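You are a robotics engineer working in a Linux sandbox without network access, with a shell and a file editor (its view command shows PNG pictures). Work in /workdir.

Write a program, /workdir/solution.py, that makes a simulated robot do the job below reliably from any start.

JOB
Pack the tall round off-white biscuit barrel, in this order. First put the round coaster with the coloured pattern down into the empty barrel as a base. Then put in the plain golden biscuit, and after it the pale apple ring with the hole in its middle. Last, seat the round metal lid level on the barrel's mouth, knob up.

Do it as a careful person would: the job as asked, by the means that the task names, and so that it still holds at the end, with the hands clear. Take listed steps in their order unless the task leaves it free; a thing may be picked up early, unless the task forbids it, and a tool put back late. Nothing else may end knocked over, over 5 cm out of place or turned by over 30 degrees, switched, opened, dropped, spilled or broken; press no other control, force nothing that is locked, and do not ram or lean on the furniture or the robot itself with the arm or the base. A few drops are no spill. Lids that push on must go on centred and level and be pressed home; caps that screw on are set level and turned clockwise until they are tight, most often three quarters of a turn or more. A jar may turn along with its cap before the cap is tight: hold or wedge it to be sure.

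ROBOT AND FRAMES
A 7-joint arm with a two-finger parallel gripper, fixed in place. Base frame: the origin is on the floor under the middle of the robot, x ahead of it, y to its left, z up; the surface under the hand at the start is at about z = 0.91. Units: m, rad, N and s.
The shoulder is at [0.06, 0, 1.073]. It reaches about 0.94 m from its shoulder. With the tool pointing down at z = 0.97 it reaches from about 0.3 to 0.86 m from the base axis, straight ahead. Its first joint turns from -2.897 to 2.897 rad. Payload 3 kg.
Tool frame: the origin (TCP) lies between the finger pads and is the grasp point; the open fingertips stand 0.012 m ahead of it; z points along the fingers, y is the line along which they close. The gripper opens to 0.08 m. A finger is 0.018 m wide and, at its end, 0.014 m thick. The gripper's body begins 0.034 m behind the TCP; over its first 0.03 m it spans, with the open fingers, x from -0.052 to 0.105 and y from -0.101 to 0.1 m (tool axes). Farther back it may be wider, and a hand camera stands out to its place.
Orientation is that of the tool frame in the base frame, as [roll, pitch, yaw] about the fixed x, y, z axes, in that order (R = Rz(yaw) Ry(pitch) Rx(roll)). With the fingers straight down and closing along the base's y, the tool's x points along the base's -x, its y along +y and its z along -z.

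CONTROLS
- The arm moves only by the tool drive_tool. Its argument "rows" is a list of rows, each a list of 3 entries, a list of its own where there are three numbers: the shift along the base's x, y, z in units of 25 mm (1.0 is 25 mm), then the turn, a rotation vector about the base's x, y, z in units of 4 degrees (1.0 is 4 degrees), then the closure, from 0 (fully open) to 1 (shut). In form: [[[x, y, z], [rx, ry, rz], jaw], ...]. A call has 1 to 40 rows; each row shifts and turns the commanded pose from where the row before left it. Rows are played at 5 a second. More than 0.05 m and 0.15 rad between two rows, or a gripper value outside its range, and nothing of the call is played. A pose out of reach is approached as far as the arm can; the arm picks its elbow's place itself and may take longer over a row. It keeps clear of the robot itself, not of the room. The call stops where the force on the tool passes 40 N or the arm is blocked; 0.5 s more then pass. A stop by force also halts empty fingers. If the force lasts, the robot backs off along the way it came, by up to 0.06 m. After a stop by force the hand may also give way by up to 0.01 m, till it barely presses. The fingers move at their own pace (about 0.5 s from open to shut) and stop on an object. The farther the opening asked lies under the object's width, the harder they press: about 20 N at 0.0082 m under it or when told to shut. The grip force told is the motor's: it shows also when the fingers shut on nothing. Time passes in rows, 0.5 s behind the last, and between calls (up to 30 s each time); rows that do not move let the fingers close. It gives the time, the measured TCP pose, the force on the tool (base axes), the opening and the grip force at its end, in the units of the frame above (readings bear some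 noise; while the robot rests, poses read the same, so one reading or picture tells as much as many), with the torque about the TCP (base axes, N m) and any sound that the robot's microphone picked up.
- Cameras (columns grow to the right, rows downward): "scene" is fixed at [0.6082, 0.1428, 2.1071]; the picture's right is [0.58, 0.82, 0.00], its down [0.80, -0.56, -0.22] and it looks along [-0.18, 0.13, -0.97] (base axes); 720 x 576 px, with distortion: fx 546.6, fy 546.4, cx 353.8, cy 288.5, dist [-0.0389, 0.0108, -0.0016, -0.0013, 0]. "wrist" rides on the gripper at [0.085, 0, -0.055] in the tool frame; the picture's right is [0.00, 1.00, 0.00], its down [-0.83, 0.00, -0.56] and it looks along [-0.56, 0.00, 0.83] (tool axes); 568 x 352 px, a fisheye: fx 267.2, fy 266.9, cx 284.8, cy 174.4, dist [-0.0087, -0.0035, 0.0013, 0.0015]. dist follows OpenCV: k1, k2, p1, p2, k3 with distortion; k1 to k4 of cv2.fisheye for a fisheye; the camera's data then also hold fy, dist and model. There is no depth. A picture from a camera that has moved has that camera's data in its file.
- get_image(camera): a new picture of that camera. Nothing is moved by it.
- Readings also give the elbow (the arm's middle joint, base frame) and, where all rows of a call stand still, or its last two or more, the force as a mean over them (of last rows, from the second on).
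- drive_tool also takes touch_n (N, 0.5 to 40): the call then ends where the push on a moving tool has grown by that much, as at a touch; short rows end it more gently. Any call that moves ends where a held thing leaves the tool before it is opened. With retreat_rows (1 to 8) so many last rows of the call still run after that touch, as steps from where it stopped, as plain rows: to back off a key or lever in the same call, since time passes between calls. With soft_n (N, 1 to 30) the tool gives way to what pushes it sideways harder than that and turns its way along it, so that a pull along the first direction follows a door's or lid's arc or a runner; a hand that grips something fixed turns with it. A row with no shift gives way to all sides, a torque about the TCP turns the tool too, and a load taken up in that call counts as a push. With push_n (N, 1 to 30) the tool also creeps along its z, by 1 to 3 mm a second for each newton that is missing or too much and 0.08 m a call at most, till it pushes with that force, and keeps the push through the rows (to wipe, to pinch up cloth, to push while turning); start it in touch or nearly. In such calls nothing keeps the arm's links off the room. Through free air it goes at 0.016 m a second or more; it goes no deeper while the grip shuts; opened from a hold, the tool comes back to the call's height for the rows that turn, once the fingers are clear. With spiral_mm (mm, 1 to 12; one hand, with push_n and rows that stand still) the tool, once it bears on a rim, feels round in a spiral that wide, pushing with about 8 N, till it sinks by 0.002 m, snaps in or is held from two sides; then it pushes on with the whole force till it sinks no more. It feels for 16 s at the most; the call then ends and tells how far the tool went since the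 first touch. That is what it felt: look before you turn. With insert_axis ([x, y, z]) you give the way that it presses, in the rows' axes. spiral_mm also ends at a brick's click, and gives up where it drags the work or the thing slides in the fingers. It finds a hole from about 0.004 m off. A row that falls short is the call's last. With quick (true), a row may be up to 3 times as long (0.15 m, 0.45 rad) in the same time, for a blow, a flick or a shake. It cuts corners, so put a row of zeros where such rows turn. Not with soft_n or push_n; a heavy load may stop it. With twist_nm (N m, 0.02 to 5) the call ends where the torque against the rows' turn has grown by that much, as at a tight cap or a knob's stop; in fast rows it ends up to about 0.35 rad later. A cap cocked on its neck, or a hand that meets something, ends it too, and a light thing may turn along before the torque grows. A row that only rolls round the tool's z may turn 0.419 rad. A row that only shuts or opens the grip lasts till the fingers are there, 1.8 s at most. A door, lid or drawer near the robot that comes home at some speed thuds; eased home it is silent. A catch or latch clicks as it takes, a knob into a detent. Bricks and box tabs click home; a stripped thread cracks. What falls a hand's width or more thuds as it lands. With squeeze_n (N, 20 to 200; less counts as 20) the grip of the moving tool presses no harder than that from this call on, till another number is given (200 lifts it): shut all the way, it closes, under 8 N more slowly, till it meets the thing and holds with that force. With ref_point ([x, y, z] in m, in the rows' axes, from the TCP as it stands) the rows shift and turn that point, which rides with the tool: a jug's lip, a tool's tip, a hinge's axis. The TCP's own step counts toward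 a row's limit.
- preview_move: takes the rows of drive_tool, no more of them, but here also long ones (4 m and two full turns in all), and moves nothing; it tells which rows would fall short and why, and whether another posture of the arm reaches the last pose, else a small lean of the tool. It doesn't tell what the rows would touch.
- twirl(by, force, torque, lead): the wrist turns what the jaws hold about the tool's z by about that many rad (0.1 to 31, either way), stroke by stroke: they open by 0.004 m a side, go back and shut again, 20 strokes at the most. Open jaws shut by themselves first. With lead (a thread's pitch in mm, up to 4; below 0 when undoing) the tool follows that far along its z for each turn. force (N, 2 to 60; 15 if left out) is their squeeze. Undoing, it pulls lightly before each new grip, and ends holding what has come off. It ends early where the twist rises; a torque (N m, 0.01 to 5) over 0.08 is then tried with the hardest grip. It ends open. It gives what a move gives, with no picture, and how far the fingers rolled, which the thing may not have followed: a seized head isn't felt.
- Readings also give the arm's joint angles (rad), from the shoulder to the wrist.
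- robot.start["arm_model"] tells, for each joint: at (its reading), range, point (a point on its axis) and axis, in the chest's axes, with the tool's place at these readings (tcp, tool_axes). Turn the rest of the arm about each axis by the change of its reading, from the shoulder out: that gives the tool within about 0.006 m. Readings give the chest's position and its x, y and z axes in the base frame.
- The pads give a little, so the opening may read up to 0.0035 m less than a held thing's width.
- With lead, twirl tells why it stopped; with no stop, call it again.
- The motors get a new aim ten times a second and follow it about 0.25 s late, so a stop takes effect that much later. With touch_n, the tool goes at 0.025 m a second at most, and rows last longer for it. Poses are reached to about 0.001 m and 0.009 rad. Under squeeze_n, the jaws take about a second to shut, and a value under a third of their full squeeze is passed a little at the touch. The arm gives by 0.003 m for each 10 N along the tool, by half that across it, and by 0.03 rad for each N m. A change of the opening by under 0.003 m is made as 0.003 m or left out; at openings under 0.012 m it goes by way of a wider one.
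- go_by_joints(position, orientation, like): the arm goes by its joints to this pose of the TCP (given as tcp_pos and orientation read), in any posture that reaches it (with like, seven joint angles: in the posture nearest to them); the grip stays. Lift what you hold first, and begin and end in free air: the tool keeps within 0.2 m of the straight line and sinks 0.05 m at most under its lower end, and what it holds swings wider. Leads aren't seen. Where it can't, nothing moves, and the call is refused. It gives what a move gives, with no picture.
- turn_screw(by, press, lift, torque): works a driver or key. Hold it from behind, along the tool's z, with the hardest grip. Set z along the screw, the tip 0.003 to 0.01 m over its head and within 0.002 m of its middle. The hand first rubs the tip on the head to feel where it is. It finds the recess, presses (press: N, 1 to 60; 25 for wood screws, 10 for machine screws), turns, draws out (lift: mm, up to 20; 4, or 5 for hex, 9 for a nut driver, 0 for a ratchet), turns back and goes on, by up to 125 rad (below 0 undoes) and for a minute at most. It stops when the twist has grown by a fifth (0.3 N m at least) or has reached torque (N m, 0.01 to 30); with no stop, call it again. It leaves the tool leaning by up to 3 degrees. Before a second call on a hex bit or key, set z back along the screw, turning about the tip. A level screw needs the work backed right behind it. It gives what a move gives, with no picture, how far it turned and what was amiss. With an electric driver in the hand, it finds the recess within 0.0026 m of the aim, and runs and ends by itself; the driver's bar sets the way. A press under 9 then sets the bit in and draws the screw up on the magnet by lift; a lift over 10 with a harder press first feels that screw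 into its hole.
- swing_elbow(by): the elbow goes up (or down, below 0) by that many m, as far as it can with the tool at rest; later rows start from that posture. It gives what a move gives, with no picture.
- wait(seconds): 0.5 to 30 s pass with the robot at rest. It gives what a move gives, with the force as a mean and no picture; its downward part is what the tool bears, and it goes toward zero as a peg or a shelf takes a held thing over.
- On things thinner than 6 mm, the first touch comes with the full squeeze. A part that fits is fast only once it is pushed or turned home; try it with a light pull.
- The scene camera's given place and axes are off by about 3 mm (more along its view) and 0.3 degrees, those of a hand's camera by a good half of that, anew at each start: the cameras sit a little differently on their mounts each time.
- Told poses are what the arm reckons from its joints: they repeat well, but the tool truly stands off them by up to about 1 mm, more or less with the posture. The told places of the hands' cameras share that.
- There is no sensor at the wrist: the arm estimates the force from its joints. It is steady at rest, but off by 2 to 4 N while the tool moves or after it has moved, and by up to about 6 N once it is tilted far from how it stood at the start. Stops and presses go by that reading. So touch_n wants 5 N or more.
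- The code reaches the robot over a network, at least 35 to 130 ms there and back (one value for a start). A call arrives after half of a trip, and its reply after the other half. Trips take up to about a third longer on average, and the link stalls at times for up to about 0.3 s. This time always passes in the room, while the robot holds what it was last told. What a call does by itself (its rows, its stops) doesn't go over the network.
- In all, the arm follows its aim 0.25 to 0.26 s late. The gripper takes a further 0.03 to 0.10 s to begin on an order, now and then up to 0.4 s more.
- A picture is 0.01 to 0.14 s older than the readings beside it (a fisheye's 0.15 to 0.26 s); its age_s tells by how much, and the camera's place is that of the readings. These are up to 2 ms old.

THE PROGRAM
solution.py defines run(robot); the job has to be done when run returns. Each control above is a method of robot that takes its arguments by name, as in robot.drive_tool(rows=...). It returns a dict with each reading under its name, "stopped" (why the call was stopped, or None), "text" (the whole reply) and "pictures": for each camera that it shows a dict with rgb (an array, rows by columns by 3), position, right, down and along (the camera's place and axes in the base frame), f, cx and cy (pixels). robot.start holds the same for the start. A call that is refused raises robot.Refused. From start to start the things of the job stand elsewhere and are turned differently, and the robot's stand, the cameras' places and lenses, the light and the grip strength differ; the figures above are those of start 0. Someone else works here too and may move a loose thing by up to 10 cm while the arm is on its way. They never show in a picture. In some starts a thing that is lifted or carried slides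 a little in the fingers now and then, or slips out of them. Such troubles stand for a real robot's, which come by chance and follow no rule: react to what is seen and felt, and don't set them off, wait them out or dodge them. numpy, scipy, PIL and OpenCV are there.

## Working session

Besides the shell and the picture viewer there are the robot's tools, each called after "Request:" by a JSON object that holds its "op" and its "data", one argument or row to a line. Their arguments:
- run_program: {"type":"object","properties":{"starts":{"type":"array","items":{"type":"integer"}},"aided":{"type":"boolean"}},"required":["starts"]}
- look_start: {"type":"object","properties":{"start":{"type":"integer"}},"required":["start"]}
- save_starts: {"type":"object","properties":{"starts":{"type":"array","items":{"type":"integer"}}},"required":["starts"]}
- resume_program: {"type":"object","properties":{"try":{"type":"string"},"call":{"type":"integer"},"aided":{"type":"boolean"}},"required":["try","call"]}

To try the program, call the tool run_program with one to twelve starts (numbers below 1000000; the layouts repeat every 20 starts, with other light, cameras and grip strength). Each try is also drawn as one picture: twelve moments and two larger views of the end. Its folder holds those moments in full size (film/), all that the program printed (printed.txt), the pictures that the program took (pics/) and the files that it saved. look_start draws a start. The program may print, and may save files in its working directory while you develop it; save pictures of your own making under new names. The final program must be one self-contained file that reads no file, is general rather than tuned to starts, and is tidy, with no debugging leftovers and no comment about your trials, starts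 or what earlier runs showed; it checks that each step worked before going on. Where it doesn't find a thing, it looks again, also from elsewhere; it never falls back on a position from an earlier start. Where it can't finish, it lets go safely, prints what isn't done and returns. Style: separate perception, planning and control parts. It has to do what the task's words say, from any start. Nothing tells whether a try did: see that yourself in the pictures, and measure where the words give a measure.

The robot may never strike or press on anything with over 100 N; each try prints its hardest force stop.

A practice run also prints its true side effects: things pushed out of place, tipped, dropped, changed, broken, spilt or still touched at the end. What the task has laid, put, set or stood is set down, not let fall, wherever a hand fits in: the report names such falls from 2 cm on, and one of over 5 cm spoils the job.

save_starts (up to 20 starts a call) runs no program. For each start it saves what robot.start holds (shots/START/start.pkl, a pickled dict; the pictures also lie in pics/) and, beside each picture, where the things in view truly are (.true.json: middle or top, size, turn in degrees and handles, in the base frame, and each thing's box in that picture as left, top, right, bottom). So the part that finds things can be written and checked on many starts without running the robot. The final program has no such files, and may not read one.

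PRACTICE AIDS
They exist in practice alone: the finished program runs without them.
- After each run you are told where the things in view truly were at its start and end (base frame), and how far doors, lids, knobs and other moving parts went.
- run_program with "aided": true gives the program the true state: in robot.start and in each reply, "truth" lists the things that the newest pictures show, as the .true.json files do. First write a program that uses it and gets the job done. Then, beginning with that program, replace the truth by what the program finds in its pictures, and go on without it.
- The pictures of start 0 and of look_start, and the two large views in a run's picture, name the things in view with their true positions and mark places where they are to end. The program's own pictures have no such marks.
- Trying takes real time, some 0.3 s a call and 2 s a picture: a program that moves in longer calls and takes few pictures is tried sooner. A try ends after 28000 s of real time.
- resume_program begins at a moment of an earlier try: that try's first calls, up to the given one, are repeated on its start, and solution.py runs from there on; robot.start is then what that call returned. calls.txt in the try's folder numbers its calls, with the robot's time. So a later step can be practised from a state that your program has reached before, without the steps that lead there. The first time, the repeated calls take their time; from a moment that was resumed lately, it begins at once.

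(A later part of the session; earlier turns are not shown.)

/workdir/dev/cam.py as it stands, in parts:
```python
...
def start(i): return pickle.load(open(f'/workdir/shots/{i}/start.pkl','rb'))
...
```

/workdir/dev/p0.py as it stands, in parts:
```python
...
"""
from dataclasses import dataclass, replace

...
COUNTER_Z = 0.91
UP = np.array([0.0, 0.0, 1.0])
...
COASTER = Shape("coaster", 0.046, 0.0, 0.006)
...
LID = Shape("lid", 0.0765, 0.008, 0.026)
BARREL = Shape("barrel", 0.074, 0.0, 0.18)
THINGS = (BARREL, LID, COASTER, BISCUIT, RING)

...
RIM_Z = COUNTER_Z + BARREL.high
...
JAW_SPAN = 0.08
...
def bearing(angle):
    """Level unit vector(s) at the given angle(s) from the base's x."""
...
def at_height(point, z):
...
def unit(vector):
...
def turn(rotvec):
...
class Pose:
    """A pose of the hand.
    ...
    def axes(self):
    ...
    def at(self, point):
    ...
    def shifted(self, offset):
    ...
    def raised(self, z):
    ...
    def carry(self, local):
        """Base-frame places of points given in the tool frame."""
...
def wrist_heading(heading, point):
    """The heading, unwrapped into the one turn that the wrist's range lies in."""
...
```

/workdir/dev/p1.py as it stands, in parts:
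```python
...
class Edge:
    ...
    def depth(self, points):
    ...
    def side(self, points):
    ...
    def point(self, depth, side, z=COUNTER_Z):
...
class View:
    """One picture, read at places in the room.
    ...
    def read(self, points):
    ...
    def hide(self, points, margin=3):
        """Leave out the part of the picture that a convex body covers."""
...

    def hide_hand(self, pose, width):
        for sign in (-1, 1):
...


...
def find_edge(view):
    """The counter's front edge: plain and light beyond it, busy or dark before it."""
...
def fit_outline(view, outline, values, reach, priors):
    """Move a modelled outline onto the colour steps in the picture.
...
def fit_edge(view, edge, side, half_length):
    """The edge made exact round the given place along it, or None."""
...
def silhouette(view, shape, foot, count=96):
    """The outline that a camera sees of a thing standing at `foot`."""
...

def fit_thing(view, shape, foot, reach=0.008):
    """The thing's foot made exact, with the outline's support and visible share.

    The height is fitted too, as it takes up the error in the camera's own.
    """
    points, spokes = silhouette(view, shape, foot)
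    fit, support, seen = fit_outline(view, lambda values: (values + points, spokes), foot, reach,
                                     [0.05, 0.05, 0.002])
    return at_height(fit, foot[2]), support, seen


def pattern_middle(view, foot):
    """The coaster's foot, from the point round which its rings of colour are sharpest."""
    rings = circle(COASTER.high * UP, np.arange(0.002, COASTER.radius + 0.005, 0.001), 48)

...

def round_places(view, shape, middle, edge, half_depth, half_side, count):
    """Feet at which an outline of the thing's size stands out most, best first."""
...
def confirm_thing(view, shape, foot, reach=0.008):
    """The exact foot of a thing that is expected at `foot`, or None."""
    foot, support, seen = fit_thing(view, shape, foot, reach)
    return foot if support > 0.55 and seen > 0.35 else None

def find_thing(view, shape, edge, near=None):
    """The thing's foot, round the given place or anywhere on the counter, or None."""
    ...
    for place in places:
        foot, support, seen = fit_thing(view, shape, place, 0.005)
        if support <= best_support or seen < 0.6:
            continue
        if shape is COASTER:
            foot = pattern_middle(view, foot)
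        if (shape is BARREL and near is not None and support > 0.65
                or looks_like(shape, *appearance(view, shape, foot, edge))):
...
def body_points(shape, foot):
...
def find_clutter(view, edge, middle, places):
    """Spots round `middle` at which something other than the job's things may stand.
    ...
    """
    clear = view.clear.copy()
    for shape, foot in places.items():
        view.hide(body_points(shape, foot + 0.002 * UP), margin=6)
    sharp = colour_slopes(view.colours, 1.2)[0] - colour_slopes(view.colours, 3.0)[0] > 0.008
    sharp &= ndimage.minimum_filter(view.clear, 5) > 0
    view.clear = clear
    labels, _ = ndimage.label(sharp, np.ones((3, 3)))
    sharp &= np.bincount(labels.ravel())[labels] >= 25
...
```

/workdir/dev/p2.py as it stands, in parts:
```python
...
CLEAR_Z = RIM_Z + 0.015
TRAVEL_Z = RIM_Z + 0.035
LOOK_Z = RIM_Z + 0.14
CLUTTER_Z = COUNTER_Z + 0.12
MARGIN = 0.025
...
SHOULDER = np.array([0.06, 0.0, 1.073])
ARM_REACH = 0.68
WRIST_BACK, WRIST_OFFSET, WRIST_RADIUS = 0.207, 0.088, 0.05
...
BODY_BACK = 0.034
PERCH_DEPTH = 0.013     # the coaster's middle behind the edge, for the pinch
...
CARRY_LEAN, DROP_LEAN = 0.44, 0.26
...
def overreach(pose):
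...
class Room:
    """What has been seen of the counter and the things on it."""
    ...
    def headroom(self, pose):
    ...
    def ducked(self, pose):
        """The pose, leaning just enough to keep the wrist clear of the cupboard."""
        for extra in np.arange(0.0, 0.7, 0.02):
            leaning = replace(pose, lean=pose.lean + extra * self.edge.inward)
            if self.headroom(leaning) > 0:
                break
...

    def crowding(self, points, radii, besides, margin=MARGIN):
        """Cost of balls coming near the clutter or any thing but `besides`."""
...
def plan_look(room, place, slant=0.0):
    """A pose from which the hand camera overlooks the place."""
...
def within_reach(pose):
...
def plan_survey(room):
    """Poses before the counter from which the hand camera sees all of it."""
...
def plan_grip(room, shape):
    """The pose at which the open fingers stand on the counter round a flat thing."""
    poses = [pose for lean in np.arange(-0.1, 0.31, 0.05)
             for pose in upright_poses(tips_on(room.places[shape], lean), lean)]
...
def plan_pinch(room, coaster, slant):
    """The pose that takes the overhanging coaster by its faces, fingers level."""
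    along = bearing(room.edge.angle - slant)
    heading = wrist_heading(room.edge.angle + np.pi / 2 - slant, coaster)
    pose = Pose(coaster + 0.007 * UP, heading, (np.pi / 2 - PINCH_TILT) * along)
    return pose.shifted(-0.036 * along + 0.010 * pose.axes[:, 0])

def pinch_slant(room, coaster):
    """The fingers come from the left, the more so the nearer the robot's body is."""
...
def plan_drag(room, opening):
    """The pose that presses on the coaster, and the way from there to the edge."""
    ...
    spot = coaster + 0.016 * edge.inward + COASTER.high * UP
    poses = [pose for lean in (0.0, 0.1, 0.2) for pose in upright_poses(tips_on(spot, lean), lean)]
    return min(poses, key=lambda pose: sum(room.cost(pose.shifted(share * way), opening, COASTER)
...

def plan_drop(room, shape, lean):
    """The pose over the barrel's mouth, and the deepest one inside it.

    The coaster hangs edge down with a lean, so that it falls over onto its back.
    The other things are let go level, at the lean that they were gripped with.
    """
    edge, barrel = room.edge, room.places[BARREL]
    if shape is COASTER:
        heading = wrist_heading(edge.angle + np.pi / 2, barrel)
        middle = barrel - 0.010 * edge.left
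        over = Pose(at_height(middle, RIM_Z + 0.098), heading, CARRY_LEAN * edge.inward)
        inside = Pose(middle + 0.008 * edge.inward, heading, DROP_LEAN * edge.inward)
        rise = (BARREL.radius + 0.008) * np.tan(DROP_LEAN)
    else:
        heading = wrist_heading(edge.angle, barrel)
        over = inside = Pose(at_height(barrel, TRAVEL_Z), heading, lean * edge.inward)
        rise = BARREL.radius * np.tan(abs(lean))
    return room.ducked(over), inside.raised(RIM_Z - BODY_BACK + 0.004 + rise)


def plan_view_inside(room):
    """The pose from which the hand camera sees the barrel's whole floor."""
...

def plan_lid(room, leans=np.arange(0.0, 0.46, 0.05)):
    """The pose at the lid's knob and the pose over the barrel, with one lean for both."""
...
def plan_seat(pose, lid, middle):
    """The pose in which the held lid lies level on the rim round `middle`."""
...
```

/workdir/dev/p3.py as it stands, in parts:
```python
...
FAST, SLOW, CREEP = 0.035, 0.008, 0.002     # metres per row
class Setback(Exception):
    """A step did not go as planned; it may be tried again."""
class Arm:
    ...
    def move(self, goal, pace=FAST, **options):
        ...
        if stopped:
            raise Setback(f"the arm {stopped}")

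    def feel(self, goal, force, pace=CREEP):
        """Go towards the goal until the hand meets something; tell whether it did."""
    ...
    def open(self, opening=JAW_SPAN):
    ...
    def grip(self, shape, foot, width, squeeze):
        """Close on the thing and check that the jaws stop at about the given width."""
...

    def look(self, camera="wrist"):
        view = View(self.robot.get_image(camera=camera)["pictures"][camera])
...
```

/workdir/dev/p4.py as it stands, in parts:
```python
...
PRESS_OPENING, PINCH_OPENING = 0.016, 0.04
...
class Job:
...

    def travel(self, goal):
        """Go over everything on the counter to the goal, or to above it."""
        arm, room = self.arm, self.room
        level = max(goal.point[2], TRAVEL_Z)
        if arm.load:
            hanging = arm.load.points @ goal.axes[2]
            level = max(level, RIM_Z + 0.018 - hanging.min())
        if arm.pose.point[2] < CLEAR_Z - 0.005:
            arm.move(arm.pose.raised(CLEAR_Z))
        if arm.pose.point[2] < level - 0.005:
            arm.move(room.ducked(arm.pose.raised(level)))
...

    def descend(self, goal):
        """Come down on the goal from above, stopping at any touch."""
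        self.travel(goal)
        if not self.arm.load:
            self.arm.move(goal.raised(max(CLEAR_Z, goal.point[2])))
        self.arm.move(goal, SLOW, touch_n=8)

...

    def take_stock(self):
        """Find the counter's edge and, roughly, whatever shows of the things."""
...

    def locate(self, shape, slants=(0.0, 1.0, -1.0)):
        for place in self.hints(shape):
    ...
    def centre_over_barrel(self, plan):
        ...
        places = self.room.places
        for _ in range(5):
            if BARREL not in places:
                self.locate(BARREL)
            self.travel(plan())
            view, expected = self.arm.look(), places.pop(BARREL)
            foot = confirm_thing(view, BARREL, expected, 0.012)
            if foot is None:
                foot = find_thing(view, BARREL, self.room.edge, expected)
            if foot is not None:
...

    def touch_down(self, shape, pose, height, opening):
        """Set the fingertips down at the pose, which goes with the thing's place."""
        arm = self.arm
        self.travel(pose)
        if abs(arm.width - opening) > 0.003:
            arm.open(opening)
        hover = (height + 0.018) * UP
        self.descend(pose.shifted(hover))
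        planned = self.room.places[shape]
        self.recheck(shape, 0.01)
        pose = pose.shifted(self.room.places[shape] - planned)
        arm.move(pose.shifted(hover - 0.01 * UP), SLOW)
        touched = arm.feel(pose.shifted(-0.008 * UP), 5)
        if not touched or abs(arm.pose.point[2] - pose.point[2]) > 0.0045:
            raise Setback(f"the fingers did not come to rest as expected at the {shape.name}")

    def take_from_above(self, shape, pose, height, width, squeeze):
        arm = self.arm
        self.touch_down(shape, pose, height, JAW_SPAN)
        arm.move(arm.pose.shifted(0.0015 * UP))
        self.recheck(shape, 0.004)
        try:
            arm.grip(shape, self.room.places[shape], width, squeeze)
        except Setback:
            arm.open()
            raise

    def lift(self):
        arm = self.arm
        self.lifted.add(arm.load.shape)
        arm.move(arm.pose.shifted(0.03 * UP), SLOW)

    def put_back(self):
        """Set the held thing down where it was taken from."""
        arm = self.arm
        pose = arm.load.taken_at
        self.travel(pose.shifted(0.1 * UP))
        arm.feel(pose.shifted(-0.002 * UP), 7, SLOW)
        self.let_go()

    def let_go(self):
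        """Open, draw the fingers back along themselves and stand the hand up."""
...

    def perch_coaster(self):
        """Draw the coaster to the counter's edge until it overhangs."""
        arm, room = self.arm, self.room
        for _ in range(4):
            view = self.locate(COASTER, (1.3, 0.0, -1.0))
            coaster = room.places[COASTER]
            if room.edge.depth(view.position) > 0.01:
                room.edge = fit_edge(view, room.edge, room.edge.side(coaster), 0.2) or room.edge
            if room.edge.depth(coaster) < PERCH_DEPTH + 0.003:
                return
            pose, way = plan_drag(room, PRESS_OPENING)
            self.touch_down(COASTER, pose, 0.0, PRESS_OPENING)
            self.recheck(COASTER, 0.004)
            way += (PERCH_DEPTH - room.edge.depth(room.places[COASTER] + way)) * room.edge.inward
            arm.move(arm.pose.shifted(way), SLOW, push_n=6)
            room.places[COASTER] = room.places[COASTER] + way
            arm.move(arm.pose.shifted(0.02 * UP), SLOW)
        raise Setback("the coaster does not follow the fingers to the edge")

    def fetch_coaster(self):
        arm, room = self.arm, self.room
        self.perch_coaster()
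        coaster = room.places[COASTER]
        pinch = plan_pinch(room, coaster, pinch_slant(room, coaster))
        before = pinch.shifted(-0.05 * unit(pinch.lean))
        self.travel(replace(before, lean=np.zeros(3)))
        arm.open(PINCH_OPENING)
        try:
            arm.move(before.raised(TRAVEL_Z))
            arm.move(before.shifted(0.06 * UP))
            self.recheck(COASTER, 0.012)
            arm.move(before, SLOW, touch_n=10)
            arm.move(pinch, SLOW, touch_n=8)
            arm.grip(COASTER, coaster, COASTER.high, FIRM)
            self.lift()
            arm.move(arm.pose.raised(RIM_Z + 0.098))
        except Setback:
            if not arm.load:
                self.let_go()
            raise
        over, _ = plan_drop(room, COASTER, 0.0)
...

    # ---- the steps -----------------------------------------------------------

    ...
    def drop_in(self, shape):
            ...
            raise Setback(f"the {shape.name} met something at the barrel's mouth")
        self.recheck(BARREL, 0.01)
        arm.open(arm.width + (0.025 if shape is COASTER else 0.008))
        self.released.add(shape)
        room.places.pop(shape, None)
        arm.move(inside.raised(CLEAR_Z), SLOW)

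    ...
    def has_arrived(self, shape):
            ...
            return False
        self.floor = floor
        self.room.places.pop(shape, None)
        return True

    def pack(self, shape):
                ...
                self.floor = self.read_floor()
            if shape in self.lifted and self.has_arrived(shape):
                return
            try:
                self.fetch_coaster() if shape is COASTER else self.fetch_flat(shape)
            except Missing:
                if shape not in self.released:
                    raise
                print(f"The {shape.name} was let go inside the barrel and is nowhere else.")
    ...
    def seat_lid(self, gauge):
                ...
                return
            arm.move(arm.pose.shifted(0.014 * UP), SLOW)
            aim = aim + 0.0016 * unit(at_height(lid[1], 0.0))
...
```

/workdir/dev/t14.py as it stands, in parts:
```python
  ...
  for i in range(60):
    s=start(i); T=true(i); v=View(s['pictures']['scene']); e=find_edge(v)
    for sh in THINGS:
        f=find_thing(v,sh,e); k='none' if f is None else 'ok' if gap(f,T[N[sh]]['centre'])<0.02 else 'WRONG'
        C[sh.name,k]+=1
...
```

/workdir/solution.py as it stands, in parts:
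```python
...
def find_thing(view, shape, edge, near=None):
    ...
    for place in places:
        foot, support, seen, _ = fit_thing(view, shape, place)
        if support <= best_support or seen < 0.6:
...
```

```bash
cd /workdir/dev && python3 - <<'E'
def sub(s,a,b,n=1):
    assert a in s,a
    return s.replace(a,b,n)
s=open('p0.py').read()
s=sub(s,"from dataclasses import","import copy\nfrom dataclasses import")
open('p0.py','w').write(s)

s=open('p1.py').read()
s=sub(s,'''    def hide_hand(self''','''    def without(self, bodies, margin=3):
        """The same view, less what the bodies cover."""
        view = copy.copy(self)
        view.clear = self.clear.copy()
        for points in bodies:
            view.hide(points, margin)
        return view

    def hide_hand(self''')
# pattern_middle before fit_thing, used inside it
a=s.index('def pattern_middle'); b=s.index('def round_places'); pm=s[a:b]; s=s[:a]+s[b:]
a=s.index('def fit_thing'); b=s.index('def round_places')
s=s[:a]+pm+'''def fit_thing(view, shape, foot, reach=0.008):
    """The thing's foot made exact, with the outline's support and visible share.

    The height is fitted too, as it takes up the error in the camera's own.
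    """
    if shape is COASTER:
        foot, reach = pattern_middle(view, foot), 0.003
    points, spokes = silhouette(view, shape, foot)
    fit, support, seen = fit_outline(view, lambda values: (values + points, spokes), foot, reach,
                                     [0.05, 0.05, 0.002])
    return foot if shape is COASTER else at_height(fit, foot[2]), support, seen


'''+s[b:]
s=sub(s,"return foot if support > 0.55 and seen > 0.35 else None","return foot if support > (0.7 if shape is COASTER else 0.55) and seen > 0.35 else None")
s=sub(s,'''        if shape is COASTER:
            foot = pattern_middle(view, foot)
        if (shape is BARREL''','''        if (shape is BARREL''')
s=sub(s,"fit_thing(view, shape, place, 0.005)","fit_thing(view, shape, place)")
s=sub(s,'''    clear = view.clear.copy()
    for shape, foot in places.items():
        view.hide(body_points(shape, foot + 0.002 * UP), margin=6)
''','''    view = view.without([body_points(shape, foot + 0.002 * UP) for shape, foot in places.items()], 6)
''')
s=sub(s,"    view.clear = clear\n","")
open('p1.py','w').write(s)

s=open('p2.py').read()
s=sub(s,"TRAVEL_Z = RIM_Z + 0.035","TRAVEL_Z = RIM_Z + 0.04")
s=sub(s,"ARM_REACH = 0.68","ARM_REACH = 0.7")
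s=sub(s,'''keep the wrist clear of the cupboard."""''','''keep the wrist in reach and clear of the cupboard."""''')
s=sub(s,"            if self.headroom(leaning) > 0:","            if self.headroom(leaning) > 0 and overreach(leaning) <= 0:")
s=sub(s,'''    def crowding(''','''    def passing(self, pose, z):
        """The pose at height z above the given one, or as near there as the arm gets."""
        return self.ducked(within_reach(pose.raised(z)))

    def crowding(''')
s=sub(s,"np.arange(-0.1, 0.31, 0.05)","np.arange(-0.1, 0.56, 0.05)")
s=sub(s,"for lean in (0.0, 0.1, 0.2) for pose","for lean in np.arange(0.0, 0.61, 0.1) for pose")
s=sub(s,"leans=np.arange(0.0, 0.46, 0.05)","leans=np.arange(0.0, 0.56, 0.05)")
s=sub(s,'''    along = bearing(room.edge.angle - slant)
    heading = wrist_heading(room.edge.angle + np.pi / 2 - slant, coaster)
    pose = Pose(coaster + 0.007 * UP, heading,''','''    along = bearing(room.edge.angle - slant)
    heading = wrist_heading(room.edge.angle + np.pi / 2 - slant, coaster)
    middle = coaster - max(room.edge.depth(coaster) - PERCH_DEPTH, 0.0) * room.edge.inward
    pose = Pose(middle + 0.007 * UP, heading,''')
a=s.index('def plan_drop'); b=s.index('def plan_view_inside')
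s=s[:a]+'''def plan_drop(room, shape, lean):
    """The pose over the barrel's mouth, and the deepest one inside it.

    The coaster hangs edge down with a lean, so that it falls over onto its back.
    The other things are let go about level, at the lean that they were gripped with.
    """
    edge, barrel = room.edge, room.places[BARREL]
    if shape is COASTER:
        heading = wrist_heading(edge.angle + np.pi / 2, barrel)
        over = Pose(at_height(barrel - 0.010 * edge.left, COASTER_CARRY_Z), heading, CARRY_LEAN * edge.inward)
        inside = Pose(over.point + 0.008 * edge.inward, heading, DROP_LEAN * edge.inward)
    else:
        heading = wrist_heading(edge.angle, barrel)
        over = inside = Pose(at_height(barrel, TRAVEL_Z), heading, np.clip(lean, 0.0, 0.25) * edge.inward)
    inside = room.ducked(inside.raised(RIM_Z))
    rise = (BARREL.radius + 0.008) * np.tan(np.linalg.norm(inside.lean))
    return room.ducked(over), inside.raised(RIM_Z - BODY_BACK + 0.004 + rise)


'''+s[b:]
s=sub(s,"LOOK_Z = RIM_Z + 0.14\n","COASTER_CARRY_Z = RIM_Z + 0.108\nLOOK_Z = RIM_Z + 0.14\n")
open('p2.py','w').write(s)

s=open('p3.py').read()
s=sub(s,'''raise Setback(f"the arm {stopped}")''','''raise Setback("the arm was stopped on its way")''')
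s=sub(s,'''    def look(self''','''    def clear_height(self, pose):
        """The height at which the hand, turned as in the pose, and its load clear the barrel."""
        if not self.load:
            return CLEAR_Z
        return RIM_Z + 0.028 - (self.load.points @ pose.axes[2]).min()

    def look(self''')
open('p3.py','w').write(s)

s=open('p4.py').read()
a=s.index('    def travel'); b=s.index('    def descend')
s=s[:a]+'''    def travel(self, goal):
        """Rise, then go over everything on the counter to the goal, or to above it."""
        arm, room = self.arm, self.room
        level = max(goal.point[2], TRAVEL_Z, arm.clear_height(goal))
        for z in (arm.clear_height(arm.pose), level):
            if arm.pose.point[2] < z - 0.005:
                arm.move(room.passing(arm.pose, z))
        arm.move(room.passing(goal, level))

'''+s[b:]
s=sub(s,'''        if not self.arm.load:
            self.arm.move(goal.raised(max(CLEAR_Z, goal.point[2])))
''','''        self.arm.move(self.room.passing(goal, CLEAR_Z))
''')
a=s.index('    def take_stock'); b=s.index('    def locate')
s=s[:a]+'''    def search(self, view, shape, near=None):
        """The thing's foot on the counter, or None.

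        What lies in the barrel does not count, and the lid looks like the barrel's floor.
        """
        places, other = self.room.places, LID if shape is BARREL else BARREL
        if other in places:
            view = view.without([body_points(other, places[other])])
        return find_thing(view, shape, self.room.edge, near)

    def take_stock(self):
        """Find the counter's edge and, roughly, whatever shows of the things."""
        view = View(self.arm.robot.start["pictures"]["scene"])
        edge = find_edge(view) or find_edge(self.arm.look("scene")) or find_edge(self.arm.look())
        if edge is None:
            pose = self.arm.pose
            self.arm.move(replace(pose, point=turn(0.4 * UP) @ pose.point, heading=pose.heading + 0.4))
            raise Setback("the counter's edge is not in sight")
        self.room = Room(edge)
        for shape in THINGS:
            foot = self.search(view, shape)
            if foot is not None:
                self.room.places[shape] = foot

    def overlook(self, shape, place, slant):
        """Look down on the place; note the thing and its surroundings if it is there."""
        room = self.room
        self.travel(plan_look(room, place, slant))
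        view = self.arm.look()
        for other, last in room.places.items():
            if confirm_thing(view, other, last, 0.015) is None:
                moved = self.search(view, other, last)
                room.places[other] = last if moved is None else moved
        foot = self.search(view, shape, place)
        if foot is None:
            return None
        room.places[shape] = foot
        room.clutter = find_clutter(view, room.edge, foot, room.places)
        return view

    def hints(self, shape):
        """Places at which the thing may be: where it was, then wherever it shows."""
        if shape in self.room.places:
            yield self.room.places.pop(shape)
        for pose in plan_survey(self.room):
            for camera in ("wrist", "scene"):
                self.travel(pose)
                foot = self.search(self.arm.look(camera), shape)
                if foot is not None:
                    yield foot

'''+s[b:]
s=sub(s,"foot = find_thing(view, BARREL, self.room.edge, expected)","foot = self.search(view, BARREL, expected)")
a=s.index('    def touch_down'); b=s.index('    def let_go')
s=s[:a]+'''    def touch_down(self, shape, pose, height, opening):
        """Set the fingertips down at the pose, which goes with the thing's place."""
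        arm = self.arm
        self.travel(pose)
        if abs(arm.width - opening) > 0.003:
            arm.open(opening)
        hover = (height + 0.018) * UP
        self.descend(pose.shifted(hover))
        planned = self.room.places[shape]
        self.recheck(shape, 0.015)
        pose = pose.shifted(self.room.places[shape] - planned)
        arm.move(pose.shifted(hover - 0.01 * UP), SLOW)
        touched = arm.feel(pose.shifted(-0.008 * UP), 5)
        if not touched or abs(arm.pose.point[2] - pose.point[2]) > 0.0045:
            raise Setback(f"the fingers did not come to rest as expected at the {shape.name}")
        return self.recheck(shape, 0.006)

    def take_from_above(self, shape, pose, height, width, squeeze):
        arm = self.arm
        self.touch_down(shape, pose, height, JAW_SPAN)
        arm.move(arm.pose.shifted(0.0015 * UP))
        try:
            arm.grip(shape, self.room.places[shape], width, squeeze)
        except Setback:
            arm.open()
            raise

    def lift(self):
        shape = self.arm.load.shape
        self.lifted.add(shape)
        del self.room.places[shape]
        self.arm.move(self.arm.pose.shifted(0.03 * UP), SLOW)

    def put_back(self):
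        """Set the held thing down where it was taken from."""
        arm, load = self.arm, self.arm.load
        self.travel(load.taken_at)
        arm.feel(load.taken_at.shifted(-0.002 * UP), 7, SLOW)
        self.room.places[load.shape] = at_height(load.taken_at.carry(load.points).mean(0), COUNTER_Z)
        self.let_go()

'''+s[b:]
a=s.index('    def perch_coaster'); b=s.index('    # ---- the steps')
s=s[:a]+'''    def perch_coaster(self):
        """Draw the coaster to the counter's edge until it overhangs."""
        arm, room = self.arm, self.room
        for _ in range(4):
            view = self.locate(COASTER, (1.7, 0.0, -1.5))
            coaster = room.places[COASTER]
            if room.edge.depth(view.position) > 0.01:
                room.edge = fit_edge(view, room.edge, room.edge.side(coaster), 0.2) or room.edge
            if room.edge.depth(coaster) < PERCH_DEPTH + 0.005:
                return
            pose, way = plan_drag(room, PRESS_OPENING)
            self.touch_down(COASTER, pose, 0.0, PRESS_OPENING)
            room.places[COASTER] = coaster + way
            arm.move(arm.pose.shifted(way), SLOW, push_n=6)
            arm.move(arm.pose.shifted(0.02 * UP), SLOW)
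        raise Setback("the coaster does not follow the fingers to the edge")

    def fetch_coaster(self):
        arm, room = self.arm, self.room
        self.perch_coaster()
        coaster = room.places[COASTER]
        pinch = plan_pinch(room, coaster, pinch_slant(room, coaster))
        before = pinch.shifted(-0.05 * unit(pinch.lean))
        self.travel(replace(before, lean=np.zeros(3)))
        arm.open(PINCH_OPENING)
        try:
            arm.move(before.raised(TRAVEL_Z))
            arm.move(before.shifted(0.06 * UP))
            arm.move(before, SLOW, touch_n=10)
            if arm.feel(pinch, 8, SLOW):
                arm.move(arm.pose.shifted(-0.002 * unit(pinch.lean)))
            arm.grip(COASTER, coaster, COASTER.high, FIRM)
            self.lift()
            arm.move(arm.pose.raised(COASTER_CARRY_Z))
        except Setback:
            if not arm.load:
                self.let_go()
            raise
        over, _ = plan_drop(room, COASTER, 0.0)
        arm.move(over.at(room.edge.point(0.08, room.edge.side(coaster), COASTER_CARRY_Z)))

'''+s[b:]
s=sub(s,'''        room.places.pop(shape, None)
        arm.move(inside.raised''','''        arm.move(inside.raised''')
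s=sub(s,"self.recheck(BARREL, 0.01)","self.recheck(BARREL, 0.012)")
s=sub(s,'''        self.floor = floor
        self.room.places.pop(shape, None)
''','''        self.floor = floor
''')
s=sub(s,'''            if shape in self.lifted and self.has_arrived(shape):
                return
''','')
s=sub(s,'''                if shape not in self.released:
''','''                if shape in self.lifted and self.has_arrived(shape):
                    return
                if shape not in self.released:
''')
s=sub(s,'''        for _ in range(5):
            seat = plan_seat(arm.pose, self.gauge_lid(gauge), aim)
            arm.move(seat.shifted(0.016 * UP), SLOW)
            arm.feel(seat.shifted(-0.008 * UP), 6)
''','''        for _ in range(4):
            seat = plan_seat(arm.pose, self.gauge_lid(gauge), aim)
            arm.move(seat.shifted(0.016 * UP), SLOW)
            if not arm.feel(seat.shifted(-0.008 * UP), 6):
                break
''')
s=sub(s,"arm.move(arm.pose.shifted(0.014 * UP), SLOW)","arm.move(seat.shifted(0.018 * UP), SLOW)")
open('p4.py','w').write(s)
s=open('p0.py').read()
s=sub(s,"THINGS = (BARREL, LID,","THINGS = (LID, BARREL,")
open('p0.py','w').write(s)
s=open('t14.py').read()
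s=sub(s,"f=find_thing(v,sh,e); k=","f=J.search(v,sh); f is not None and J.room.places.update({sh:f}); k=").replace("e=find_edge(v)\n","e=find_edge(v); J=Job.__new__(Job); J.room=Room(e)\n")
open('t14.py','w').write(s)
E
python3 t14.py starts & python3 t4.py > /tmp/o2; wait; cat /tmp/o2; bash build.sh
```

```text
[(('apple ring', 'ok'), 60), (('barrel', 'ok'), 60), (('biscuit', 'ok'), 60), (('coaster', 'ok'), 60), (('lid', 'ok'), 60)]
0 h  18 l0.00 c0.00 | dt -0.00 | h  25 l0.00 c0.00 | h -28 l0.00 c0.00 | h -37 l0.00 c0.00 | h   0 l0.00 c0.00 1.5s
1 h  18 l0.00 c0.00 | dt 0.00 | h  34 l0.00 c0.00 | h -29 l0.00 c0.00 | h -37 l0.05 c0.01 | h   1 l0.05 c0.01 1.5s
2 h  16 l0.00 c0.00 | dt -0.00 | h  26 l0.00 c0.00 | h  38 l0.05 c0.06 | h -35 l0.00 c0.00 | h  -6 l0.00 c0.00 1.5s
3 h -34 l0.00 c0.04 | dt -0.00 | h  28 l0.00 c0.00 | h -37 l-0.05 c0.02 | h -32 l0.00 c0.00 | h   1 l0.00 c0.00 1.5s
4 h  14 l0.00 c0.00 | dt -0.00 | h  24 l0.00 c0.00 | h 102 l0.30 c0.61 | h -43 l0.00 c0.00 | h  -8 l0.00 c0.00 1.5s
5 h  16 l0.00 c0.00 | dt -0.00 | h  25 l0.00 c0.00 | h -17 l0.00 c0.00 | h -33 l0.00 c0.00 | h  -0 l0.00 c0.00 1.5s
6 h  12 l0.00 c0.00 | dt -0.00 | h  21 l0.00 c0.00 | h  19 l0.05 c0.04 | h -37 l0.00 c0.00 | h  -6 l0.00 c0.00 1.5s
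7 h  10 l0.00 c0.00 | dt 0.01 | h  19 l0.00 c0.00 | h -20 l0.00 c0.01 | h -39 l0.30 c0.29 | h -14 l0.30 c0.27 1.5s
8 h   6 l0.00 c0.00 | dt 0.04 | h  17 l0.00 c0.00 | h -11 l0.00 c0.00 | h -30 l0.15 c0.07 | h   5 l0.15 c0.09 1.5s
9 h -19 l0.00 c0.06 | dt -0.00 | h  35 l0.00 c0.00 | h  52 l0.10 c0.08 | h -27 l0.10 c0.03 | h   6 l0.10 c0.03 1.5s
10 h  -2 l0.00 c0.00 | dt 0.04 | h  29 l0.00 c0.00 | h -14 l0.00 c0.00 | h -28 l0.15 c0.07 | h   2 l0.15 c0.09 1.5s
11 h -47 l0.00 c0.05 | dt -0.00 | h  25 l0.00 c0.00 | h -21 l0.00 c0.00 | h -38 l0.00 c0.00 | h  -3 l0.00 c0.00 1.5s
12 h  52 l0.00 c0.01 | dt -0.00 | h  31 l0.00 c0.00 | h -60 l-0.10 c0.13 | h -25 l0.00 c0.00 | h   5 l0.00 c0.00 1.5s
13 h  20 l0.00 c0.00 | dt -0.00 | h  33 l0.00 c0.00 | h  59 l0.15 c0.47 | h -23 l0.00 c0.00 | h   4 l0.00 c0.00 1.5s
14 h  18 l0.00 c0.00 | dt -0.00 | h   3 l0.00 c0.00 | h -20 l0.00 c0.00 | h -39 l0.10 c0.03 | h  -2 l0.10 c0.03 1.5s
15 h  20 l0.00 c0.00 | dt -0.00 | h  30 l0.00 c0.00 | h  36 l0.05 c0.14 | h -27 l0.00 c0.00 | h   2 l0.00 c0.00 1.5s
16 h  19 l0.00 c0.00 | dt -0.00 | h  26 l0.00 c0.00 | h  22 l0.00 c0.02 | h -30 l0.00 c0.00 | h  -1 l0.00 c0.00 1.4s
17 h -61 l0.00 c0.10 | dt -0.00 | h  27 l0.00 c0.00 | h -13 l0.00 c0.02 | h -23 l0.00 c0.00 | h   6 l0.00 c0.00 1.5s
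18 h -27 l0.00 c0.04 | dt -0.00 | h  31 l0.00 c0.00 | h  73 l0.25 c0.29 | h -29 l0.00 c0.00 | h   7 l0.00 c0.00 1.4s
19 h -56 l0.00 c0.07 | dt -0.00 | h  22 l0.00 c0.00 | h -33 l-0.05 c0.01 | h -34 l0.00 c0.00 | h  -3 l0.00 c0.00 1.5s
```

Request:
{"op": "run_program", "data": {
  "starts": [4,7,10,15],
  "aided": true
}}

```text
start 4: the program ran to its end; ended at 210 s after 125 calls; force stops 0; side effects: none; picture: runs/015_start4/film.png
truly, at the start (base frame, m): coaster middle [0.542, 0.135, 0.913], turned -40.0 degrees; biscuit barrel middle [0.657, -0.095, 1.0], turned 12.0 degrees; biscuit middle [0.611, 0.267, 0.914], turned 136.0 degrees; apple ring middle [0.699, -0.231, 0.914], turned 88.0 degrees; biscuit barrel lid middle [0.55, -0.51, 0.934], turned 97.0 degrees
truly, at the end (base frame, m): biscuit barrel middle [0.657, -0.095, 1.0], turned 12.0 degrees; biscuit barrel lid middle [0.658, -0.095, 1.106], turned 132.0 degrees
truly, parts that move: kettle lid turns from 0 (shut) to 82 (open) degrees: -0 at the start, -0 to -0 on the way, -0 at the end; kettle switch turns from 0 (shut) to 14 (open) degrees: 0 at the start, 0 to 0 on the way, 0 at the end; corner cupboard door turns from 0 (shut) to 82 (open) degrees: 0 at the start, 0 to 0 on the way, 0 at the end; top alcove drawer slides from 0 (shut) to 400 (open) mm: 0 at the start, 0 to 0 on the way, 0 at the end; toaster lever slides from 0 (shut) to 70 (open) mm: -0 at the start, -0 to -0 on the way, -0 at the end; middle alcove drawer slides from 0 (shut) to 400 (open) mm: 0 at the start, 0 to 0 on the way, 0 at the end
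The barrel is packed and closed.

start 7: the program ran to its end; ended at 211 s after 132 calls; force stops 0; side effects: none; picture: runs/015_start7/film.png
truly, at the start (base frame, m): coaster middle [0.359, 0.521, 0.913], turned -144.0 degrees; biscuit barrel middle [0.616, 0.373, 1.0], turned -42.0 degrees; biscuit middle [0.286, 0.592, 0.914], turned -49.0 degrees; apple ring middle [0.441, 0.437, 0.914], turned -35.0 degrees; biscuit barrel lid middle [0.9, 0.095, 0.934], turned 104.0 degrees
truly, at the end (base frame, m): biscuit barrel middle [0.615, 0.372, 1.0], turned -43.0 degrees; biscuit barrel lid middle [0.615, 0.372, 1.106], turned 130.0 degrees
truly, parts that move: kettle lid turns from 0 (shut) to 82 (open) degrees: -0 at the start, -0 to -0 on the way, -0 at the end; top alcove drawer slides from 0 (shut) to 400 (open) mm: 0 at the start, 0 to 0 on the way, 0 at the end; kettle switch turns from 0 (shut) to 14 (open) degrees: 0 at the start, 0 to 0 on the way, 0 at the end; corner cupboard door turns from 0 (shut) to 82 (open) degrees: 0 at the start, 0 to 0 on the way, 0 at the end; toaster lever slides from 0 (shut) to 70 (open) mm: -0 at the start, -0 to -0 on the way, -0 at the end
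The barrel is packed and closed.

start 10: the program ran to its end; ended at 203 s after 132 calls; force stops 0; side effects: biscuit broken; picture: runs/015_start10/film.png
truly, at the start (base frame, m): coaster middle [0.333, 0.443, 0.913], turned 59.0 degrees; biscuit barrel middle [0.492, 0.515, 1.0], turned -118.0 degrees; biscuit middle [0.161, 0.564, 0.914], turned 139.0 degrees; apple ring middle [0.459, 0.278, 0.914], turned -2.0 degrees; biscuit barrel lid middle [0.638, 0.191, 0.934], turned -116.0 degrees
truly, at the end (base frame, m): coaster middle [0.475, 0.5, 0.917], turned 97.0 degrees; biscuit barrel middle [0.492, 0.515, 1.0], turned -118.0 degrees; biscuit middle [0.318, 11.137, -59.996], turned 139.0 degrees; apple ring middle [0.459, 0.278, 0.914], turned -2.0 degrees; biscuit barrel lid middle [0.638, 0.191, 0.934], turned -116.0 degrees; bowl middle [0.113, 0.75, 0.958], turned 45.0 degrees; spotted tray middle [0.031, 0.902, 1.055], turned 45.0 degrees; bread tin lid middle [0.361, 0.813, 1.007], turned -10.0 degrees
truly, parts that move: kettle lid turns from 0 (shut) to 82 (open) degrees: -0 at the start, -0 to -0 on the way, -0 at the end; kettle switch turns from 0 (shut) to 14 (open) degrees: 0 at the start, 0 to 0 on the way, 0 at the end; top alcove drawer slides from 0 (shut) to 400 (open) mm: 0 at the start, 0 to 0 on the way, 0 at the end; corner cupboard door turns from 0 (shut) to 82 (open) degrees: 0 at the start, 0 to 0 on the way, 0 at the end
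Setback: the jaws closed to 49 mm on the biscuit.
Setback: the jaws closed to 7 mm on the biscuit.
Setback: the biscuit is not to be seen on the counter.
Setback: the biscuit is not to be seen on the counter.
Setback: the biscuit is not to be seen on the counter.
Setback: the biscuit is not to be seen on the counter.
Not done: put in the biscuit; put in the apple ring; seat the lid.

start 15: the program ran to its end; ended at 204 s after 139 calls; force stops 0; side effects: biscuit broken; picture: runs/015_start15/film.png
truly, at the start (base frame, m): coaster middle [0.291, 0.654, 0.913], turned -133.0 degrees; biscuit barrel middle [0.465, 0.498, 1.0], turned 135.0 degrees; biscuit middle [0.184, 0.707, 0.914], turned 161.0 degrees; apple ring middle [0.58, 0.355, 0.914], turned 33.0 degrees; biscuit barrel lid middle [0.673, 0.221, 0.934], turned 152.0 degrees
truly, at the end (base frame, m): coaster middle [0.449, 0.481, 0.917], turned -99.0 degrees; biscuit barrel middle [0.465, 0.498, 1.0], turned 135.0 degrees; biscuit middle [0.318, 11.208, -59.996], turned 142.0 degrees; apple ring middle [0.58, 0.355, 0.914], turned 33.0 degrees; biscuit barrel lid middle [0.673, 0.221, 0.934], turned 152.0 degrees
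truly, parts that move: kettle lid turns from 0 (shut) to 82 (open) degrees: -0 at the start, -0 to -0 on the way, -0 at the end; kettle switch turns from 0 (shut) to 14 (open) degrees: 0 at the start, 0 to 0 on the way, 0 at the end; corner cupboard door turns from 0 (shut) to 82 (open) degrees: 0 at the start, 0 to 0 on the way, 0 at the end; top alcove drawer slides from 0 (shut) to 400 (open) mm: 0 at the start, 0 to 0 on the way, 0 at the end
Setback: the biscuit slipped out of the fingers.
Setback: the biscuit is not to be seen on the counter.
Setback: the biscuit is not to be seen on the counter.
Setback: the biscuit is not to be seen on the counter.
Setback: the biscuit is not to be seen on the counter.
Setback: the biscuit is not to be seen on the counter.
Not done: put in the biscuit; put in the apple ring; seat the lid.
```

```bash
cd /workdir; for r in 10 15; do grep -n "fetch_flat\|PRINT\|drop_in" runs/015_start$r/log.txt | sed -n '1,200p' | cut -c1-260 | sed 's/pack>//; s/fetch_flat>//; s/take_from_above>//' | awk 'NR>8 && NR<36'; echo; done; grep -h ">grip" runs/01[245]*/log.txt | grep "': 20}" | cut -c1-200
```

```text
75: 44 [82] locate>overlook>travel>move  p=[0.1416, 0.5511, 1.2298] F=[-0.8, -0.2, -0.4] w=0.0311  
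76: 45 PIC wrist locate>overlook>look coaster[0.475, 0.5, 0.917] barrel[0.492, 0.515, 1.0] biscuit[0.161, 0.564, 0.914] ring[0.459, 0.278, 0.914] lid[0.638, 0.191, 0.934]
82: 46 [85] touch_down>travel>move  p=[0.159, 0.562, 1.1294] F=[0.0, 0.0, 0.6] w=0.0311  
83: 47 [86] touch_down>open  p=[0.1594, 0.5616, 1.1303] F=[-0.8, -0.9, -1.3] w=0.0798  
84: 48 [87] touch_down>descend>travel>move  p=[0.1595, 0.5622, 1.1297] F=[0.1, -0.7, -1.3] w=0.0798  
85: 49 [88] touch_down>descend>move  p=[0.1588, 0.5618, 1.1048] F=[-0.6, -0.2, -0.9] w=0.0798  
86: 50 [95] touch_down>descend>move {'touch_n': 8} p=[0.1595, 0.5623, 0.949] F=[0.3, 0.5, 0.0] w=0.0798  
87: 51 PIC wrist touch_down>recheck>look coaster[0.475, 0.5, 0.917] barrel[0.492, 0.515, 1.0] biscuit[0.161, 0.564, 0.914] ring[0.459, 0.278, 0.914] lid[0.638, 0.191, 0.934]
89: 52 [96] touch_down>move  p=[0.1591, 0.5634, 0.9378] F=[0.9, 0.4, 1.5] w=0.0798  
90: 53 [99] touch_down>feel {'touch_n': 5} p=[0.1601, 0.563, 0.922] F=[0.0, 0.3, 1.9] w=0.0798 stopped in row 10: the force on the tool changed by as much as was asked; the commanded po 
91: 54 PIC wrist touch_down>recheck>look coaster[0.475, 0.5, 0.917] barrel[0.492, 0.515, 1.0] biscuit[0.161, 0.564, 0.914] ring[0.459, 0.278, 0.914] lid[0.638, 0.191, 0.934]
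93: 55 [100] move  p=[0.1604, 0.5629, 0.9233] F=[-0.1, 1.1, 0.1] w=0.0798  
94: 56 [102] grip {'squeeze_n': 20} p=[0.1597, 0.5634, 0.9239] F=[0.4, -0.3, -0.9] w=0.0493 stopped in row 3: the held thing left the tool; the commanded pose is now the measured one ['heard: crash']
95: 57 [103] open  p=[0.1598, 0.5632, 0.9236] F=[-0.1, -0.2, -0.7] w=0.0801  
96:      PRINT Setback: the jaws closed to 49 mm on the biscuit.
97: 58 [105] locate>overlook>travel>move  p=[0.1601, 0.563, 1.1052] F=[-1.7, 0.5, -2.0] w=0.0801  
98: 59 [106] locate>overlook>travel>move  p=[0.1597, 0.563, 1.2306] F=[0.2, 1.5, -2.2] w=0.0801  
99: 60 [108] locate>overlook>travel>move  p=[0.1466, 0.5503, 1.229] F=[-0.1, 1.4, 0.8] w=0.0801  
100: 61 PIC wrist locate>overlook>look coaster[0.475, 0.5, 0.917] barrel[0.492, 0.515, 1.0] biscuit[0.318, 11.137, -59.996] ring[0.459, 0.278, 0.914] lid[0.638, 0.191, 0.934]
106: 62 [110] touch_down>travel>move  p=[0.1585, 0.5624, 1.1308] F=[-0.3, 1.7, 0.7] w=0.0801  
107: 63 [111] touch_down>descend>travel>move  p=[0.1591, 0.5627, 1.1293] F=[-0.9, 2.2, 0.1] w=0.0801  
108: 64 [112] touch_down>descend>move  p=[0.1582, 0.5626, 1.1055] F=[-0.6, 1.6, 0.4] w=0.0801  
109: 65 [119] touch_down>descend>move {'touch_n': 8} p=[0.1585, 0.5631, 0.9472] F=[1.5, 0.9, 1.4] w=0.0801  
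110: 66 PIC wrist touch_down>recheck>look coaster[0.475, 0.5, 0.917] barrel[0.492, 0.515, 1.0] biscuit[0.318, 11.137, -59.996] ring[0.459, 0.278, 0.914] lid[0.638, 0.191, 0.934]
112: 67 [120] touch_down>move  p=[0.1586, 0.5639, 0.9387] F=[-2.0, 0.5, 1.0] w=0.0801  
113: 68 [123] touch_down>feel {'touch_n': 5} p=[0.1597, 0.5632, 0.9221] F=[-1.4, -0.2, 2.3] w=0.0801 stopped in row 10: the force on the tool changed by as much as was asked; the commanded po 
114: 69 PIC wrist touch_down>recheck>look coaster[0.475, 0.5, 0.917] barrel[0.492, 0.515, 1.0] biscuit[0.318, 11.137, -59.996] ring[0.459, 0.278, 0.914] lid[0.638, 0.191, 0.934]

77: 44 [79] locate>overlook>travel>move  p=[0.1739, 0.6746, 1.2298] F=[-0.7, -0.6, 0.8] w=0.031  
78: 45 PIC wrist locate>overlook>look coaster[0.449, 0.481, 0.917] barrel[0.465, 0.498, 1.0] biscuit[0.184, 0.707, 0.914] ring[0.58, 0.355, 0.914] lid[0.673, 0.221, 0.934]
86: 46 [82] touch_down>travel>move  p=[0.1826, 0.7076, 1.1304] F=[0.5, -0.1, 0.8] w=0.031  
87: 47 [84] touch_down>open  p=[0.1831, 0.7073, 1.13] F=[-0.6, 0.3, 0.6] w=0.0799  
88: 48 [85] touch_down>descend>travel>move  p=[0.182, 0.7078, 1.1299] F=[-0.4, -0.5, -0.2] w=0.0799  
89: 49 [85] touch_down>descend>move  p=[0.1831, 0.7071, 1.1061] F=[-1.1, 0.5, 1.1] w=0.0799  
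90: 50 [92] touch_down>descend>move {'touch_n': 8} p=[0.1831, 0.7078, 0.9491] F=[-0.8, 0.7, 0.8] w=0.0799  
91: 51 PIC wrist touch_down>recheck>look coaster[0.449, 0.481, 0.917] barrel[0.465, 0.498, 1.0] biscuit[0.184, 0.707, 0.914] ring[0.58, 0.355, 0.914] lid[0.673, 0.221, 0.934]
93: 52 [93] touch_down>move  p=[0.1835, 0.7055, 0.939] F=[-0.5, -0.1, 0.4] w=0.0799  
94: 53 [96] touch_down>feel {'touch_n': 5} p=[0.1833, 0.7061, 0.9238] F=[-0.8, 0.3, 1.7] w=0.0798 stopped in row 11: the force on the tool changed by as much as was asked; the commanded po 
95: 54 PIC wrist touch_down>recheck>look coaster[0.449, 0.481, 0.917] barrel[0.465, 0.498, 1.0] biscuit[0.184, 0.707, 0.914] ring[0.58, 0.355, 0.914] lid[0.673, 0.221, 0.934]
97: 55 [97] move  p=[0.1834, 0.706, 0.9247] F=[-1.7, -0.3, 1.4] w=0.0799  
98: 56 [98] grip {'squeeze_n': 20} p=[0.1834, 0.7061, 0.9246] F=[-1.6, -0.3, 1.4] w=0.0605  
99: 57 [100] lift>move  p=[0.1839, 0.7057, 0.9557] F=[-0.7, 0.3, -0.2] w=0.0605  
100: 58 [102] drop_in>centre_over_barrel>travel>move  p=[0.1843, 0.7057, 1.132] F=[-0.4, 1.2, -0.3] w=0.0605  
101: 59 [104] drop_in>centre_over_barrel>travel>move  p=[0.3368, 0.5921, 1.1325] F=[-1.3, 1.0, -0.1] w=0.0 stopped in row 7: the held thing left the tool; the commanded pose is now the measured one ['heard: crash']
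102: 60 [105] drop_in>centre_over_barrel>travel>move>check_load>open  p=[0.3365, 0.5924, 1.1324] F=[-1.2, 1.0, -0.1] w=0.0797  
103:      PRINT Setback: the biscuit slipped out of the fingers.
104: 61 [107] locate>hints>travel>move  p=[0.3367, 0.592, 1.2703] F=[-1.4, 0.7, 0.2] w=0.0797  
105: 62 [109] locate>hints>travel>move  p=[0.3319, 0.3323, 1.2708] F=[-1.6, 0.9, -0.5] w=0.0797  
106: 63 PIC wrist locate>hints>look coaster[0.449, 0.481, 0.917] barrel[0.465, 0.498, 1.0] biscuit[0.318, 11.208, -59.996]tilt1 ring[0.58, 0.355, 0.914] lid[0.673, 0.221, 0.934]
108: 64 [110] locate>hints>travel>move  p=[0.3322, 0.3338, 1.2696] F=[-1.3, 0.2, -0.9] w=0.0797  
109: 65 PIC scene locate>hints>look coaster[0.449, 0.481, 0.917] barrel[0.465, 0.498, 1.0] biscuit[0.318, 11.208, -59.996]tilt1 ring[0.58, 0.355, 0.914] lid[0.673, 0.221, 0.934]
111: 66 [113] locate>hints>travel>move  p=[0.5793, 0.0842, 1.2698] F=[-0.6, 0.7, 0.3] w=0.0797  
112: 67 PIC wrist locate>hints>look coaster[0.449, 0.481, 0.917] barrel[0.465, 0.498, 1.0] biscuit[0.318, 11.208, -59.996]tilt1 ring[0.58, 0.355, 0.914] lid[0.673, 0.221, 0.934]
114: 68 [114] locate>hints>travel>move  p=[0.5794, 0.0862, 1.2695] F=[-0.8, 0.4, -0.6] w=0.0797  
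115: 69 PIC scene locate>hints>look coaster[0.449, 0.481, 0.917] barrel[0.465, 0.498, 1.0] biscuit[0.318, 11.208, -59.996]tilt1 ring[0.58, 0.355, 0.914] lid[0.673, 0.221, 0.934]

 60 [116] pack>fetch_flat>take_from_above>grip {'squeeze_n': 20} p=[0.5199, 0.3604, 0.9233] F=[-1.2, -1.2, 0.8] w=0.0608  
 86 [159] pack>fetch_flat>take_from_above>grip {'squeeze_n': 20} p=[0.5272, -0.291, 0.9239] F=[-1.3, -1.2, 0.4] w=0.065  
 85 [137] pack>fetch_flat>take_from_above>grip {'squeeze_n': 20} p=[0.1826, 0.7097, 0.9247] F=[-0.5, 0.1, 0.2] w=0.0606  
118 [188] pack>fetch_flat>take_from_above>grip {'squeeze_n': 20} p=[0.5788, 0.3582, 0.9242] F=[-0.3, -0.4, 0.4] w=0.0647  
141 [254] pack>fetch_flat>take_from_above>grip {'squeeze_n': 20} p=[0.2881, 0.5904, 0.9233] F=[-0.1, 0.3, -0.1] w=0.0604  
168 [297] pack>fetch_flat>take_from_above>grip {'squeeze_n': 20} p=[0.4426, 0.4349, 0.924] F=[-0.2, 0.3, 0.9] w=0.0637  
 56 [102] pack>fetch_flat>take_from_above>grip {'squeeze_n': 20} p=[0.1597, 0.5634, 0.9239] F=[0.4, -0.3, -0.9] w=0.0493 stopped in row 3: the held thing left the tool; the commanded pose is now the m
 71 [128] pack>fetch_flat>take_from_above>grip {'squeeze_n': 20} p=[0.1598, 0.5633, 0.9232] F=[-1.2, 0.6, 1.9] w=0.007  
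 56 [98] pack>fetch_flat>take_from_above>grip {'squeeze_n': 20} p=[0.1834, 0.7061, 0.9246] F=[-1.6, -0.3, 1.4] w=0.0605  
 54 [97] pack>fetch_flat>take_from_above>grip {'squeeze_n': 20} p=[0.6097, 0.2665, 0.9234] F=[-2.0, 1.5, -0.2] w=0.0607  
 80 [142] pack>fetch_flat>take_from_above>grip {'squeeze_n': 20} p=[0.6995, -0.2317, 0.9255] F=[-0.8, 1.8, -1.9] w=0.0651  
 54 [98] pack>fetch_flat>take_from_above>grip {'squeeze_n': 20} p=[0.2891, 0.5925, 0.9239] F=[-0.8, 0.3, 1.0] w=0.0604  
 80 [139] pack>fetch_flat>take_from_above>grip {'squeeze_n': 20} p=[0.4432, 0.4361, 0.9238] F=[0.5, 0.8, 0.8] w=0.0647  
```

```bash
cd /workdir; ls runs/015_start15 runs/015_start15/film; sed -n 50,62p runs/015_start15/calls.txt | cut -c1-400; grep -n "left the tool" runs/01*/log.txt | cut -c1-250; cd dev; NO=1 python3 t6.py 3 0.9 '015_start15:54,63,65' '015_start10:54,61,66'
```

```text
runs/015_start15:
calls.txt
film
film.png
log.txt
meta.pkl
pics
printed.txt
solution.py

runs/015_start15/film:
00_0s.png
01_24s.png
02_45s.png
03_70s.png
04_92s.png
05_110s.png
06_119s.png
07_133s.png
08_148s.png
09_167s.png
10_186s.png
11_204s.png
50 92.2 s drive_tool
51 92.2 s get_image
52 93.2 s drive_tool
53 96.0 s drive_tool
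54 96.0 s get_image
55 96.8 s drive_tool
56 98.5 s drive_tool
57 99.9 s drive_tool
58 101.7 s drive_tool
59 103.8 s drive_tool
60 105.3 s drive_tool
61 106.7 s drive_tool
62 109.0 s drive_tool
runs/014_start15/log.txt:158: 89 [142] pack>drop_in>centre_over_barrel>travel>move  p=[0.3231, 0.6039, 1.1251] F=[-0.6, 1.4, 0.4] w=0.0 stopped in row 6: the held thing left the tool; the commanded pose is now the measured one ['heard: thud']
runs/014_start7/log.txt:76: 40 [71] pack>drop_in>centre_over_barrel>travel>move  p=[0.6444, 0.4016, 1.1887] F=[0.1, 1.9, 0.1] w=0.0 stopped in row 10: the held thing left the tool; the commanded pose is now the measured on ['heard: thud']
runs/014_start7/log.txt:400:250 [416] close_barrel>put_back>travel>move  p=[0.8987, 0.0933, 1.1498] F=[1.0, 1.3, -0.1] w=0.0 stopped in row 10: the held thing left the tool; the commanded pose is now the measured on ['heard: thud']
runs/015_start10/log.txt:94: 56 [102] pack>fetch_flat>take_from_above>grip {'squeeze_n': 20} p=[0.1597, 0.5634, 0.9239] F=[0.4, -0.3, -0.9] w=0.0493 stopped in row 3: the held thing left the tool; the commanded pose is now the measured one ['heard: c
runs/015_start15/log.txt:101: 59 [104] pack>drop_in>centre_over_barrel>travel>move  p=[0.3368, 0.5921, 1.1325] F=[-1.3, 1.0, -0.1] w=0.0 stopped in row 7: the held thing left the tool; the commanded pose is now the measured one ['heard: crash']
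```

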